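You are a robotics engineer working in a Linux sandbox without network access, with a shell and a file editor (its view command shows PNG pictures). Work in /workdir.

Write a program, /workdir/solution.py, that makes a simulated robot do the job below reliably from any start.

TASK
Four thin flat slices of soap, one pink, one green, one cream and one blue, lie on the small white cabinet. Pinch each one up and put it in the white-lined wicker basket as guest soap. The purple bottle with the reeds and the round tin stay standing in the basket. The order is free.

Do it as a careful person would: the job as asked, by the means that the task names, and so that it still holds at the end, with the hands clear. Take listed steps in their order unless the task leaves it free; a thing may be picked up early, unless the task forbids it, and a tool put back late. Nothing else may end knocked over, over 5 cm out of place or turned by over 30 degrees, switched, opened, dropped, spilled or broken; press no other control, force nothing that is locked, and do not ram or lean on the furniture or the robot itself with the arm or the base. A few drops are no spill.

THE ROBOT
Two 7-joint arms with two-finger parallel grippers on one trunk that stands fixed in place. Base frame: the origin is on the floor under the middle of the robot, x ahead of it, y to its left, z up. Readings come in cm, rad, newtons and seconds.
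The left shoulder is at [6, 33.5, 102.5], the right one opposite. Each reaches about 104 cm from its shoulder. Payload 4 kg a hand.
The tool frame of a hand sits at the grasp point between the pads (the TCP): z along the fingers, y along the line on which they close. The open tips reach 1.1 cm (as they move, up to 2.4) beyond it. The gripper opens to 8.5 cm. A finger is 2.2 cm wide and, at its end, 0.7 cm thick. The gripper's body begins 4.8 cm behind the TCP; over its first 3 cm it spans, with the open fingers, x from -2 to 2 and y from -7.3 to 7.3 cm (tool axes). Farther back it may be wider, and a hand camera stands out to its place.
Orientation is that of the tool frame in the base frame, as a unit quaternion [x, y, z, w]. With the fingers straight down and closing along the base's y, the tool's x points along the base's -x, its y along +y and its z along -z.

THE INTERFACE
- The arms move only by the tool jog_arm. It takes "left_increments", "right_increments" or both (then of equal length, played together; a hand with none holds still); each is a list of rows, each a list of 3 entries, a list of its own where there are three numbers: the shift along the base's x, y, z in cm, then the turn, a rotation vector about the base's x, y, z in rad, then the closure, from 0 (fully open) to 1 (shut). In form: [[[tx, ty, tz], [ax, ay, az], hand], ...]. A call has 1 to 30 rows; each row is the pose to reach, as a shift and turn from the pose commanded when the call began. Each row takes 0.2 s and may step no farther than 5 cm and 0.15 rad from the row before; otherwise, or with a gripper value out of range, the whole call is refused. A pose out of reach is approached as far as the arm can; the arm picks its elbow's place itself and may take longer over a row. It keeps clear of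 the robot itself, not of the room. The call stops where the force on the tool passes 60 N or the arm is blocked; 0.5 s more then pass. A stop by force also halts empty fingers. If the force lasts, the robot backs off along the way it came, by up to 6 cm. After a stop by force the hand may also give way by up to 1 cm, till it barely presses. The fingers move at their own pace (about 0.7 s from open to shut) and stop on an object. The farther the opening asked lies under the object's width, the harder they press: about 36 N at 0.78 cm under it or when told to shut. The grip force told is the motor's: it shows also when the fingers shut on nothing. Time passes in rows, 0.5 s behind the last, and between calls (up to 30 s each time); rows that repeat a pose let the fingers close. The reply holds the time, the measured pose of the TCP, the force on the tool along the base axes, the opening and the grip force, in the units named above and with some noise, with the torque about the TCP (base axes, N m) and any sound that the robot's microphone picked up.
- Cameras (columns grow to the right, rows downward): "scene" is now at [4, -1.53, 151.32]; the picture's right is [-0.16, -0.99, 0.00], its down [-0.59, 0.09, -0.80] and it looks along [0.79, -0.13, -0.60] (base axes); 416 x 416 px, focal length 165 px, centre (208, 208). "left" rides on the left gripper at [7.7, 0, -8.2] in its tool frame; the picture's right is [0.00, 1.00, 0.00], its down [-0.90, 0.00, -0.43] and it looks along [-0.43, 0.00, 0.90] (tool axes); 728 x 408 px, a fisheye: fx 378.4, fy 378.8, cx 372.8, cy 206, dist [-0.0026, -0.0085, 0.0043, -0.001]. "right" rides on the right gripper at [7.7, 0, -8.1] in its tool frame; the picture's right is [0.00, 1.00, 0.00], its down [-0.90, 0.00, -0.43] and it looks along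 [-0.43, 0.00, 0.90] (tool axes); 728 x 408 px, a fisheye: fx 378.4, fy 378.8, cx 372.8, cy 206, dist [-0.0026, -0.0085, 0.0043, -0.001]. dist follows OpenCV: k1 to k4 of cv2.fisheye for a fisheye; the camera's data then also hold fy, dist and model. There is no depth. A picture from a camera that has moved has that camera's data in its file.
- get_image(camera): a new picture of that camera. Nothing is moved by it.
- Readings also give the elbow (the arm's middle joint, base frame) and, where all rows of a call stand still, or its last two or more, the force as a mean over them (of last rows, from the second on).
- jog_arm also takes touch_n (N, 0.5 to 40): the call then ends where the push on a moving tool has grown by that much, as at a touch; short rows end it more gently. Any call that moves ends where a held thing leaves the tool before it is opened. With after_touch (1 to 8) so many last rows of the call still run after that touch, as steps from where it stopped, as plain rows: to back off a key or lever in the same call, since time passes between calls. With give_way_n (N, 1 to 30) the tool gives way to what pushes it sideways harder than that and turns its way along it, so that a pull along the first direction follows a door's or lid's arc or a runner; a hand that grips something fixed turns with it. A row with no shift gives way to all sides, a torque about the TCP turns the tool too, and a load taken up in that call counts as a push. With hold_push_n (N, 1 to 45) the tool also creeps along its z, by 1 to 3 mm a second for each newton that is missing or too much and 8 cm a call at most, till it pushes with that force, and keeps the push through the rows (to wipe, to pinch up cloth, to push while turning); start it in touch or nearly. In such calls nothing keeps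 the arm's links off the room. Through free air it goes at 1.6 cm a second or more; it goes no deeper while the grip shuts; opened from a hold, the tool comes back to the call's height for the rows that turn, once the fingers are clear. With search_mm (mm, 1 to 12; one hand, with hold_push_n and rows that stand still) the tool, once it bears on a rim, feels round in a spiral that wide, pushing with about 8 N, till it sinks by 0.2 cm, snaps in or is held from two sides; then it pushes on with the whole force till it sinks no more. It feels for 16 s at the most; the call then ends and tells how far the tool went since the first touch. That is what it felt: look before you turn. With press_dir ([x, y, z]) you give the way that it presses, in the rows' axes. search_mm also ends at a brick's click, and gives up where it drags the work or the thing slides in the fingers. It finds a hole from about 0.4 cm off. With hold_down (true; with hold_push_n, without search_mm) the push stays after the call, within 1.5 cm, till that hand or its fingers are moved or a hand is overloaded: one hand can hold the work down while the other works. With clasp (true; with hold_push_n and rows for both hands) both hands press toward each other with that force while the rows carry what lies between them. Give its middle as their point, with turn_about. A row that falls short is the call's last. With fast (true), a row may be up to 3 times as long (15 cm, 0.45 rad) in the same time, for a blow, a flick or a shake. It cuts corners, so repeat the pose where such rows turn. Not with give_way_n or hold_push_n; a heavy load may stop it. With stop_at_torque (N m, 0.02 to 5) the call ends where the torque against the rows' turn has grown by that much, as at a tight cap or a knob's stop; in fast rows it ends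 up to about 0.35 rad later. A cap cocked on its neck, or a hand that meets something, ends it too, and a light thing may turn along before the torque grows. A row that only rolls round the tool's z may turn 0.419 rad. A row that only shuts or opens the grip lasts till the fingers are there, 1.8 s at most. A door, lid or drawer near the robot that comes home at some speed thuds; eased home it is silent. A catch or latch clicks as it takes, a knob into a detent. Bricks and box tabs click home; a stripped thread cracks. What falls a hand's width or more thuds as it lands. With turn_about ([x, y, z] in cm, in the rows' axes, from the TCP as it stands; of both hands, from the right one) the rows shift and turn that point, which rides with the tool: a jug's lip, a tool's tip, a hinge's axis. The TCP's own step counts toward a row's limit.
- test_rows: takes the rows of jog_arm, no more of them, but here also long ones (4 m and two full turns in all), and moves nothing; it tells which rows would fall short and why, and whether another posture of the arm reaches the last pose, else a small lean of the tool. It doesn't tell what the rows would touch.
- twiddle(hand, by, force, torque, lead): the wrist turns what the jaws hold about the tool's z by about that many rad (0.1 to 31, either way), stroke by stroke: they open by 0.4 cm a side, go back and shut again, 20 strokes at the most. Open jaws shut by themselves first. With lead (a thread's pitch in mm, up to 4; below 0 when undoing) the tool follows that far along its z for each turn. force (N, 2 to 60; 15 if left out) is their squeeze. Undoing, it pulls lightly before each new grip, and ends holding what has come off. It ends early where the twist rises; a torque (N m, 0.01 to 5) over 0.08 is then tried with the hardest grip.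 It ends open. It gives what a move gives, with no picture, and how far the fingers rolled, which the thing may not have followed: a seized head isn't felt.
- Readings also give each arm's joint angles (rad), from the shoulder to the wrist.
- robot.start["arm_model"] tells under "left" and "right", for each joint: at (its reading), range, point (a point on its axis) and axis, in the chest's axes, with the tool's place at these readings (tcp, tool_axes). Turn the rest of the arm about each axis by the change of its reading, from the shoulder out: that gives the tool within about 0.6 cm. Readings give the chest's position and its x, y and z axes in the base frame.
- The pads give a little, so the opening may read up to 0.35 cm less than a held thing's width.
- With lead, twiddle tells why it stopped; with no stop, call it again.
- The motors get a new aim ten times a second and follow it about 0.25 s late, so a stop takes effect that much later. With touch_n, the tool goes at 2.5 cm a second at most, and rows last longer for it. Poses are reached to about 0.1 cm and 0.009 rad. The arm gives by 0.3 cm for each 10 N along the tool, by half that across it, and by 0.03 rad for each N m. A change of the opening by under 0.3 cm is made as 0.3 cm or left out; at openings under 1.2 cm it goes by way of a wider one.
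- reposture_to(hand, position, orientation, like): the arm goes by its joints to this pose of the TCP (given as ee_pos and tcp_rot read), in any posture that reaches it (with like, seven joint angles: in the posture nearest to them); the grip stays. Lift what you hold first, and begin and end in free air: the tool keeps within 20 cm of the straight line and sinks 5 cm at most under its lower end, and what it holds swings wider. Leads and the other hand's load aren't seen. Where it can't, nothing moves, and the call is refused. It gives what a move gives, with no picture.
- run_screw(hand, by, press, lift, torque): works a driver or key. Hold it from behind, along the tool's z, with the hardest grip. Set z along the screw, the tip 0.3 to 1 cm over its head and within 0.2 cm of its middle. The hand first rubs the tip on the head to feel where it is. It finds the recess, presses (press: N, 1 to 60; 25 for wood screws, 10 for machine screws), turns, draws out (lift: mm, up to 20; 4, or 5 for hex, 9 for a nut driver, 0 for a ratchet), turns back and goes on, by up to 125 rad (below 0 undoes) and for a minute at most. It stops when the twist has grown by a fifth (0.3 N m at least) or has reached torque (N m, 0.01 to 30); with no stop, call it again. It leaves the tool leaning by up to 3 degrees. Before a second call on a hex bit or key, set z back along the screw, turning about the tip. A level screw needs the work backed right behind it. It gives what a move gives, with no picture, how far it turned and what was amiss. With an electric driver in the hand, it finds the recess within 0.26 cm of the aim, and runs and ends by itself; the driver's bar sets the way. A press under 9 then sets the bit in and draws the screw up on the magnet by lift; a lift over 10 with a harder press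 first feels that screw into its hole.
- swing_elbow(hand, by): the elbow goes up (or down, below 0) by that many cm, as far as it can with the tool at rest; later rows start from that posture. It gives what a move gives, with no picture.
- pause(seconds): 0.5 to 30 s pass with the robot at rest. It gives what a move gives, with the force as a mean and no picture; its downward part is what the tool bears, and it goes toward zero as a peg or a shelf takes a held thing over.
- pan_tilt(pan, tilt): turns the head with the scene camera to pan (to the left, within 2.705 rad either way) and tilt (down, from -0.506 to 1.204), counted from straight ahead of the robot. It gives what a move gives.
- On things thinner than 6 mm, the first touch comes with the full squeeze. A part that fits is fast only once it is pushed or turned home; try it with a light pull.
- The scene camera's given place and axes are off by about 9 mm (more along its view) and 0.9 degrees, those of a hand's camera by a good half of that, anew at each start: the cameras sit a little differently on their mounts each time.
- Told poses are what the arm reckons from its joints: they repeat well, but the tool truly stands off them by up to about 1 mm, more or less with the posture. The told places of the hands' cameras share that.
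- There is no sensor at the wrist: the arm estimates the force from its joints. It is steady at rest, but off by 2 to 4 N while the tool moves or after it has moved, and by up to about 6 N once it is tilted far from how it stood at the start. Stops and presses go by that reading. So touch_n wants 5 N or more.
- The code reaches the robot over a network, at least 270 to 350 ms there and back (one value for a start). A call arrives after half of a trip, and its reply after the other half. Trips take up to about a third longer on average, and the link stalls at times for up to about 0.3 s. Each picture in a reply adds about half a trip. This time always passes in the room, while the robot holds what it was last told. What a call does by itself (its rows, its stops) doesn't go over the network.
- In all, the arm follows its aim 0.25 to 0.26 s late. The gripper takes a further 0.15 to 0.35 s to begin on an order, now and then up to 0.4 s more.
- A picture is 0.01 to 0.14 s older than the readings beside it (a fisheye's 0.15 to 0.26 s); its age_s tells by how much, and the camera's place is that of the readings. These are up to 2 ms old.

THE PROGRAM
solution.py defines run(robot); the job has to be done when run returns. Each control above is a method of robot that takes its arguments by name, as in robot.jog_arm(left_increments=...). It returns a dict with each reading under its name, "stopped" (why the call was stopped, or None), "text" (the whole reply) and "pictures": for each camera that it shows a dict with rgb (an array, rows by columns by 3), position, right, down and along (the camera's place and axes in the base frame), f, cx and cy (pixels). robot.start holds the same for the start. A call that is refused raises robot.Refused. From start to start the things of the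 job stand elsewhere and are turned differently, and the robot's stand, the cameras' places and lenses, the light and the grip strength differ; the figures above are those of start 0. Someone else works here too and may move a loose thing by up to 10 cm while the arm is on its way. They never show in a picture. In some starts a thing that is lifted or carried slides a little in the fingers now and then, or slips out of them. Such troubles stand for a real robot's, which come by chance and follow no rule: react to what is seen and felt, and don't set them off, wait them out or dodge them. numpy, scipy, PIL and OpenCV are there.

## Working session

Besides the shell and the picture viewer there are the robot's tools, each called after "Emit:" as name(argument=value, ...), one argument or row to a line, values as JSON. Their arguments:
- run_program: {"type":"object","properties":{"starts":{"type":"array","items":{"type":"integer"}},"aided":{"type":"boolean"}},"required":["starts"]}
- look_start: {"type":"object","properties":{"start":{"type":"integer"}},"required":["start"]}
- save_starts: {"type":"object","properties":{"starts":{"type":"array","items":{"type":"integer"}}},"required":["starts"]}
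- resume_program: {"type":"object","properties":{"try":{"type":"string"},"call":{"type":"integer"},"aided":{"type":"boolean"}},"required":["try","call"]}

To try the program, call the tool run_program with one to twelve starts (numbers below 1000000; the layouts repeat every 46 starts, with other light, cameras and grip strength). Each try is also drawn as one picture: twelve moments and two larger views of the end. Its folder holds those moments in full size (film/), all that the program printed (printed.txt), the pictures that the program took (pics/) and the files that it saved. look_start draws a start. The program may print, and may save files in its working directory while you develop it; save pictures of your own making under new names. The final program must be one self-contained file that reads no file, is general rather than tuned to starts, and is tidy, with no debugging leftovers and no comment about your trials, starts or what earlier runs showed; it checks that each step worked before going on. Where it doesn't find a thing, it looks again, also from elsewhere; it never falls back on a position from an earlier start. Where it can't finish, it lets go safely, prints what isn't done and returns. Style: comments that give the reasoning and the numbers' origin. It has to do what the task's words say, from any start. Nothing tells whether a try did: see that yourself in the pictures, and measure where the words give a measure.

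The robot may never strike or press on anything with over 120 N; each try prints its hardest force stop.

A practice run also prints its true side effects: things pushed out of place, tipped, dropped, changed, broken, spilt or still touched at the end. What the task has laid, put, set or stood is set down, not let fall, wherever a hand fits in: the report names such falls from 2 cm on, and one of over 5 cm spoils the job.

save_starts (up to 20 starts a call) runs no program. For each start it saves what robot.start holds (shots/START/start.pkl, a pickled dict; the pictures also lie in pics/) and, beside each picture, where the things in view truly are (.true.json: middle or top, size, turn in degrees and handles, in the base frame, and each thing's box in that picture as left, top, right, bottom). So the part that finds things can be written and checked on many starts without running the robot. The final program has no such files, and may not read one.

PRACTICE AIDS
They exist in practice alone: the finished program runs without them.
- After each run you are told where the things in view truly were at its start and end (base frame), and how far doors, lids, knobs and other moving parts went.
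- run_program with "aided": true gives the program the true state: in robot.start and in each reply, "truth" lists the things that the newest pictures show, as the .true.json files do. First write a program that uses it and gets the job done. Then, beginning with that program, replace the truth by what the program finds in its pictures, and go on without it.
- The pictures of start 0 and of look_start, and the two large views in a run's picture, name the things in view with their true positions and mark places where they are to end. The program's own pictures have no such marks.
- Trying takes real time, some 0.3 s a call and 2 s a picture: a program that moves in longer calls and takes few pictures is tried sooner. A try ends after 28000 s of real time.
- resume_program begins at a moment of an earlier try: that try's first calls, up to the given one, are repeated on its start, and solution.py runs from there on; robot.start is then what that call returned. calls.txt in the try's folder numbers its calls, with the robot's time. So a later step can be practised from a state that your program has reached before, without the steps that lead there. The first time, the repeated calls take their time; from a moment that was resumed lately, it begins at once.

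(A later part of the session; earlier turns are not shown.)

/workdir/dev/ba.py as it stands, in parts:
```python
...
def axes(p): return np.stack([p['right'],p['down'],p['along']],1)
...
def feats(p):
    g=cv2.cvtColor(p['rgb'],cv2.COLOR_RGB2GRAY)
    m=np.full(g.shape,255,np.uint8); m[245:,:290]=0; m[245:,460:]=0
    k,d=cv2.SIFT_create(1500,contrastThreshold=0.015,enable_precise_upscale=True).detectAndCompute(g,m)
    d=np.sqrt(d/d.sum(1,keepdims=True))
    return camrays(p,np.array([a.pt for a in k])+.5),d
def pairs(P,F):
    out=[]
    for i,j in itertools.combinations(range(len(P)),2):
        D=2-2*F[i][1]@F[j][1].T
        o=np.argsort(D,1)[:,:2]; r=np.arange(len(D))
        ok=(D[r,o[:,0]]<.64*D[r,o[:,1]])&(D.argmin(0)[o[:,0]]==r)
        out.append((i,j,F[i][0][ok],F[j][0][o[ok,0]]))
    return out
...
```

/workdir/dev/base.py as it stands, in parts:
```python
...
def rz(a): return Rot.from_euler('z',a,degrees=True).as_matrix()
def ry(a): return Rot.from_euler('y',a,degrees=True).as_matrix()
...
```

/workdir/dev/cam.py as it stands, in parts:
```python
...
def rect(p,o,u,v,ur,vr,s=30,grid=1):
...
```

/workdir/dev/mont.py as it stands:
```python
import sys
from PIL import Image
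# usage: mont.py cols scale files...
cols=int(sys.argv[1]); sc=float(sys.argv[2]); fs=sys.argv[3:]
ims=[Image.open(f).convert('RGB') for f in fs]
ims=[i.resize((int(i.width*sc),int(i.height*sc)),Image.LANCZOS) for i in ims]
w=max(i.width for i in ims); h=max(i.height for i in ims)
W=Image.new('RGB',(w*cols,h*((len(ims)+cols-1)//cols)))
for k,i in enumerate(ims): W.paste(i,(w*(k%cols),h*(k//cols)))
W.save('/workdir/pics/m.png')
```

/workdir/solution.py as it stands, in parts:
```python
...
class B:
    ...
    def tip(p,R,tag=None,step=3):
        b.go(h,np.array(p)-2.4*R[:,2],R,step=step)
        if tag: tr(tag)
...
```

```bash
cd /workdir
cat > dev/plan0.py <<'EOF'
import numpy as np
from scipy.spatial.transform import Rotation as Rot
def seg(a,b,s=.7):
    a,b=np.array(a,float),np.array(b,float); return np.linspace(a,b,int(np.ceil(np.linalg.norm(b-a)/s))+1)
def outline(pts,s=.7): return np.vstack([seg(a,b,s) for a,b in zip(pts[:-1],pts[1:])])
def tipz(g): return -3.2+np.sqrt(5.712**2-(3.76-(8.5-g)/2)**2)
def hand(g):
    dy=3.76-(8.5-g)/2; dz=np.sqrt(5.712**2-dy**2); tip=dz-3.2
    a=np.arctan2(3.76,4.3)-np.arctan2(dy,dz)
    K=np.array([3.06+3.15*np.cos(a)+.41*np.sin(a),-8.3+3.15*np.sin(a)-.41*np.cos(a)]); J=np.array([3.06+dy,-8.3+dz]); h=g/2
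    parts=[(1.1,[(h,tip-3.75),(h,tip),(h+.7,tip),(h+.7,tip-3.75)]),(0.8,[(h+.8,tip),(h+1.3,tip-.7),(h+1.4,tip-3.5),J+(0.3,.6)]),
       (1.35,[(h+.6,tip-4),J+(.3,.6),J+(.65,0),K+(.65,0),K+(0,-.65)]),(1.95,[(.7+dy,dz-7.7),(1.27+dy,dz-7.1),(1.9+dy,dz-7.7),(1.9,-7.7)]),(2.0,[(0,-4.8),(2.3,-5.2),(4.2,-8.2),(3.6,-9.8)])]
    P=[]
    for w,o in parts:
        o=outline(o)
        for sx in(-w,w):
            for sy in(-1,1): P.append(np.c_[np.full(len(o),sx),sy*o[:,0],o[:,1]])
    t=np.linspace(0,2*np.pi,20,endpoint=False)
    for z,r in[(-9.8,3.5),(-11.5,3.7),(-14,3.7),(-17,3.7),(-20,3.8),(-24,4.2),(-28,4.7),(-32,4.7)]: P.append(np.c_[r*np.cos(t),r*np.sin(t),np.full(20,z)])
    def box(lo,hi,n): return np.stack(np.meshgrid(*[np.linspace(l,h,k) for l,h,k in zip(lo,hi,n)]),-1).reshape(-1,3)
    P.append(box((-5.4,-2,-12),(-3,2,-8),(3,4,2)))
    P.append(box((-1.3,-1.6,-2.7),(1.3,1.6,0),(3,3,2))@Rot.from_euler('y',-25.5,degrees=True).as_matrix().T+[7.7,0,-8.1])
    P.append(box((4,-4.6,-15.7),(6.8,4.6,-13.5),(2,6,2)))
    return np.vstack(P)
def bx(q): return np.linalg.norm(np.maximum(q,0),axis=-1)+np.minimum(q.max(-1),0)
def b2(a,b): return np.hypot(np.maximum(a,0),np.maximum(b,0))+np.minimum(np.maximum(a,b),0)
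def loc(X,c):
    x,y=X[...,0]-c[0],X[...,1]-c[1]; s,k=np.sin(c[2]),np.cos(c[2]); return k*x+s*y,k*y-s*x
def clear(X,bk,tinbox=False):
    z=X[...,2]
    x,y=loc(X,(bk[0],bk[1],np.radians(3))); d=b2(abs(b2(abs(x)-8.25,abs(y)-9.75))-.25,z-87)
    x,y=loc(X,(bk[0]-1,bk[1]+1.5,np.radians(-12)))
    d=np.minimum(d,b2(b2(abs(x)-4.4,z-87.1) if tinbox else np.hypot(x,z-82.8)-4.4,abs(y)-1.4))
    r=np.hypot(X[...,0]-bk[0]-4,X[...,1]-bk[1]+4)
    d=np.minimum(d,b2(r-2.2,z-102.6)); d=np.minimum(d,b2(r-4.2,abs(z-95.1)-3.4))
    return d
DOWN=np.diag([-1.,1,-1])
def ori(spin,pitch,roll): return Rot.from_euler('ZXY',np.stack([spin,roll,pitch],-1)).as_matrix()@DOWN
def cem(f,lo,hi,n=600,it=12,rng=np.random.default_rng(0)):
    lo,hi=np.array(lo,float),np.array(hi,float); X=rng.uniform(lo,hi,(n,len(lo))); c=f(X)
    for i in range(it):
        o=np.argsort(c)[:25]; X,c=X[o],c[o]
        Y=np.clip(X[rng.integers(0,8,150)]+.7*(X[rng.integers(0,25,150)]-X[rng.integers(0,25,150)]),lo,hi)
        X=np.vstack([X,Y]); c=np.r_[c,f(Y)]
    return X[c.argmin()],c.min()
if __name__=='__main__':
    H=hand(3.0); print(len(H))
    for bk in[(71.5,4.5),(86.7,4.5)]:
      for side in(1,-1):
        S=np.array([6,33.5*side,102.5])
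        for name,(xr,yr) in dict(Lf=((-7,-2),(3,9)),Lm=((-2,2),(3,9)),Lb=((2,7),(2,9)),Rf=((-7,-3),(-9,0)),Rm=((-3,2),(-9,0))).items():
          for hz in(0.3,1.8):
            best=None
            for s0 in(0,90,180,270):
                def f(V):
                    R=ori(*np.radians(V[:,2:].T)); tip=np.c_[V[:,:2]+bk,np.zeros(len(V))]; X=(H-[0,0,2.4])@R.transpose(0,2,1)
                    tip[:,2]=78.7+hz-X[...,2].min(1)
                    c=clear(X+tip[:,None],bk).min(1); W=tip-33.35*R[:,:,2]
                    return -c+np.maximum(np.linalg.norm(W-S,axis=1)-73,0)
                r=cem(f,[xr[0],yr[0],s0-45,-50,-40],[xr[1],yr[1],s0+45,50,40],300,10)
                if best is None or r[1]<best[1]: best=r
            print(bk,side,name,hz,best[0].round(1),round(-best[1],2),flush=True)
EOF
cd dev; time python3 plan0.py
```

```text
546
(71.5, 4.5) 1 Lf 0.3 [ -2.1   6.5 270.4   0.8  -9. ] 0.87
(71.5, 4.5) 1 Lf 1.8 [ -2.7   6.8 268.    5.2  -7.2] 0.86
(71.5, 4.5) 1 Lm 0.3 [  1.9   5.8 263.7  -0.6   8.6] 1.14
(71.5, 4.5) 1 Lm 1.8 [  2.    6.3 272.   -1.1  11.5] 1.19
(71.5, 4.5) 1 Lb 0.3 [  2.6   6.1 270.2  -1.3  12.2] 1.16
(71.5, 4.5) 1 Lb 1.8 [  4.    5.9 265.    0.8  24.6] 1.25
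(71.5, 4.5) 1 Rf 0.3 [ -7.   -8.1  95.2   6.1 -21.6] 0.3
(71.5, 4.5) 1 Rf 1.8 [-7.  -8.4 93.5 13.3 -2.2] 0.43
(71.5, 4.5) 1 Rm 0.3 [ -2.2  -4.1 272.3   4.   18.5] -0.01
(71.5, 4.5) 1 Rm 1.8 [  1.6  -9.  189.1  24.  -13.8] 0.51
(71.5, 4.5) -1 Lf 0.3 [ -3.7   6.8 270.8  10.5  11.7] 0.02
(71.5, 4.5) -1 Lf 1.8 [-4.8  9.   3.5 -9.6  1.4] 0.63
(71.5, 4.5) -1 Lm 0.3 [  1.7   6.6 270.2   1.6  16.7] 0.98
(71.5, 4.5) -1 Lm 1.8 [  1.9   6.6 272.4   0.9  17.4] 1.11
(71.5, 4.5) -1 Lb 0.3 [  3.8   6.5 272.9  -0.6  21.1] 1.1
(71.5, 4.5) -1 Lb 1.8 [  3.7   5.9 267.   -0.9  22.4] 1.27
(71.5, 4.5) -1 Rf 0.3 [-3.  -9.   3.5 -1.6 19.5] 0.24
(71.5, 4.5) -1 Rf 1.8 [ -7.   -8.4 273.3 -13.7   1.3] 0.43
(71.5, 4.5) -1 Rm 0.3 [ 0.5 -9.   2.7  0.4 19.5] 0.41
(71.5, 4.5) -1 Rm 1.8 [  1.8  -9.    7.2 -19.6  12.1] 0.54
(86.7, 4.5) 1 Lf 0.3 [ -5.5   8.7 184.2   4.6  21. ] 0.35
(86.7, 4.5) 1 Lf 1.8 [ -4.8   9.  181.6   9.3   8.7] 0.72
(86.7, 4.5) 1 Lm 0.3 [ -0.7   8.9 181.3  13.3  23.7] 0.19
(86.7, 4.5) 1 Lm 1.8 [  2.    5.5  93.4  10.6 -22.1] 0.82
(86.7, 4.5) 1 Lb 0.3 [  2.9   6.2 274.5  -4.3  26.9] 0.95
(86.7, 4.5) 1 Lb 1.8 [  4.2   6.  271.6  -3.1  30.2] 1.16
(86.7, 4.5) 1 Rf 0.3 [ -7.   -7.7 274.3  -4.   20. ] 0.29
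(86.7, 4.5) 1 Rf 1.8 [ -7.   -8.4 277.1 -18.3  12.6] 0.38
(86.7, 4.5) 1 Rm 0.3 [  1.5  -6.3  45.  -19.2 -40. ] -0.01
(86.7, 4.5) 1 Rm 1.8 [ -0.9  -5.1  91.5  -5.3 -36.4] -0.01
(86.7, 4.5) -1 Lf 0.3 [ -4.1   9.   -1.1 -35.3   8. ] -0.08
(86.7, 4.5) -1 Lf 1.8 [ -3.9   8.9 197.7  49.7  21.3] -0.07
(86.7, 4.5) -1 Lm 0.3 [ -0.3   7.5  85.4 -12.8 -36.7] -0.01
(86.7, 4.5) -1 Lm 1.8 [ -0.6   8.8  12.2 -46.3  -9.3] 0.03
(86.7, 4.5) -1 Lb 0.3 [  3.5   7.3 253.5  21.7  40. ] 0.46
(86.7, 4.5) -1 Lb 1.8 [  4.4   7.   68.1 -25.9 -40. ] 0.67
(86.7, 4.5) -1 Rf 0.3 [ -7.   -7.9 274.9  -4.9  20.1] 0.3
(86.7, 4.5) -1 Rf 1.8 [ -7.   -8.2 275.9  -9.9  17.6] 0.34
(86.7, 4.5) -1 Rm 0.3 [ -1.   -2.5 270.4  30.   22.9] -0.08
(86.7, 4.5) -1 Rm 1.8 [  1.9  -9.   10.  -25.   15.2] 0.51
real	0m15.528s
user	0m13.185s
sys	0m2.490s
```

```bash
cd /workdir/dev; cat > t.py <<'EOF'
import pickle,numpy as np,cv2
from cam import *; from ba import *
S=[s for s in pickle.load(open('/workdir/runs/005_start0/shots.pkl','rb')) if s['cam']=='left']
x=np.load('x0left.npy'); P=[fix(s['pic'],x) for s in S]
z=np.array([0,0,1.]);u=np.array([0,1.,0]);v=np.array([1.,0,0])
A=[rect(P[i],78.2*z,u,v,(-35,25),(58,92),12,5) for i in (0,1,2,12)]
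cv2.imwrite('/workdir/pics/m.png',np.vstack([np.hstack(A[:2]),np.hstack(A[2:])])[...,::-1])
# point cloud of the surroundings
d=pickle.load(open('/workdir/shots/0/start.pkl','rb')); P.append(fix(d['pictures']['left'],x))
F=[feats(p) for p in P]; M=pairs(P,F); Q=[]
for i,j,a,b in M:
    U=a@axes(P[i]).T;V=b@axes(P[j]).T;t=P[j]['position']-P[i]['position']
    n=np.cross(U,V);nn=(n**2).sum(1);s=(np.cross(t,V)*n).sum(1)/nn;e=abs(n@t)/np.sqrt(nn)
    ok=(nn>.012)&(s>5)&(e<s*.002); Q.append(P[i]['position']+U[ok]*s[ok,None])
Q=np.vstack(Q); np.set_printoptions(precision=1,suppress=True)
L=Q[(Q[:,1]>22)&(Q[:,2]>60)&(Q[:,0]>20)]; print(L[np.argsort(L[:,1])][:40:2])
L=Q[(Q[:,1]<-21)&(Q[:,2]>72)&(Q[:,0]>20)]; print(L[np.argsort(-L[:,1])][:25])
EOF
python3 t.py
```

```text
[[83.9 48.1 68.1]
 [76.9 52.  61.9]
 [59.9 52.4 72.5]
 [61.2 52.6 65. ]
 [61.3 52.8 72.2]
 [62.7 52.9 62.3]
 [61.5 53.  64.5]
 [61.7 53.  60.5]
 [61.8 53.  63.2]
 [61.8 53.1 61.9]
 [65.9 53.1 67.6]
 [62.4 53.2 71.9]
 [66.1 53.2 67.5]
 [61.4 53.2 63.1]
 [66.2 53.2 69.6]
 [61.7 53.2 63.1]
 [61.7 53.2 63.1]
 [66.3 53.2 61.1]
 [64.8 53.2 65.1]
 [61.8 53.3 61.7]]
[[ 77.2 -36.   80.8]]
```

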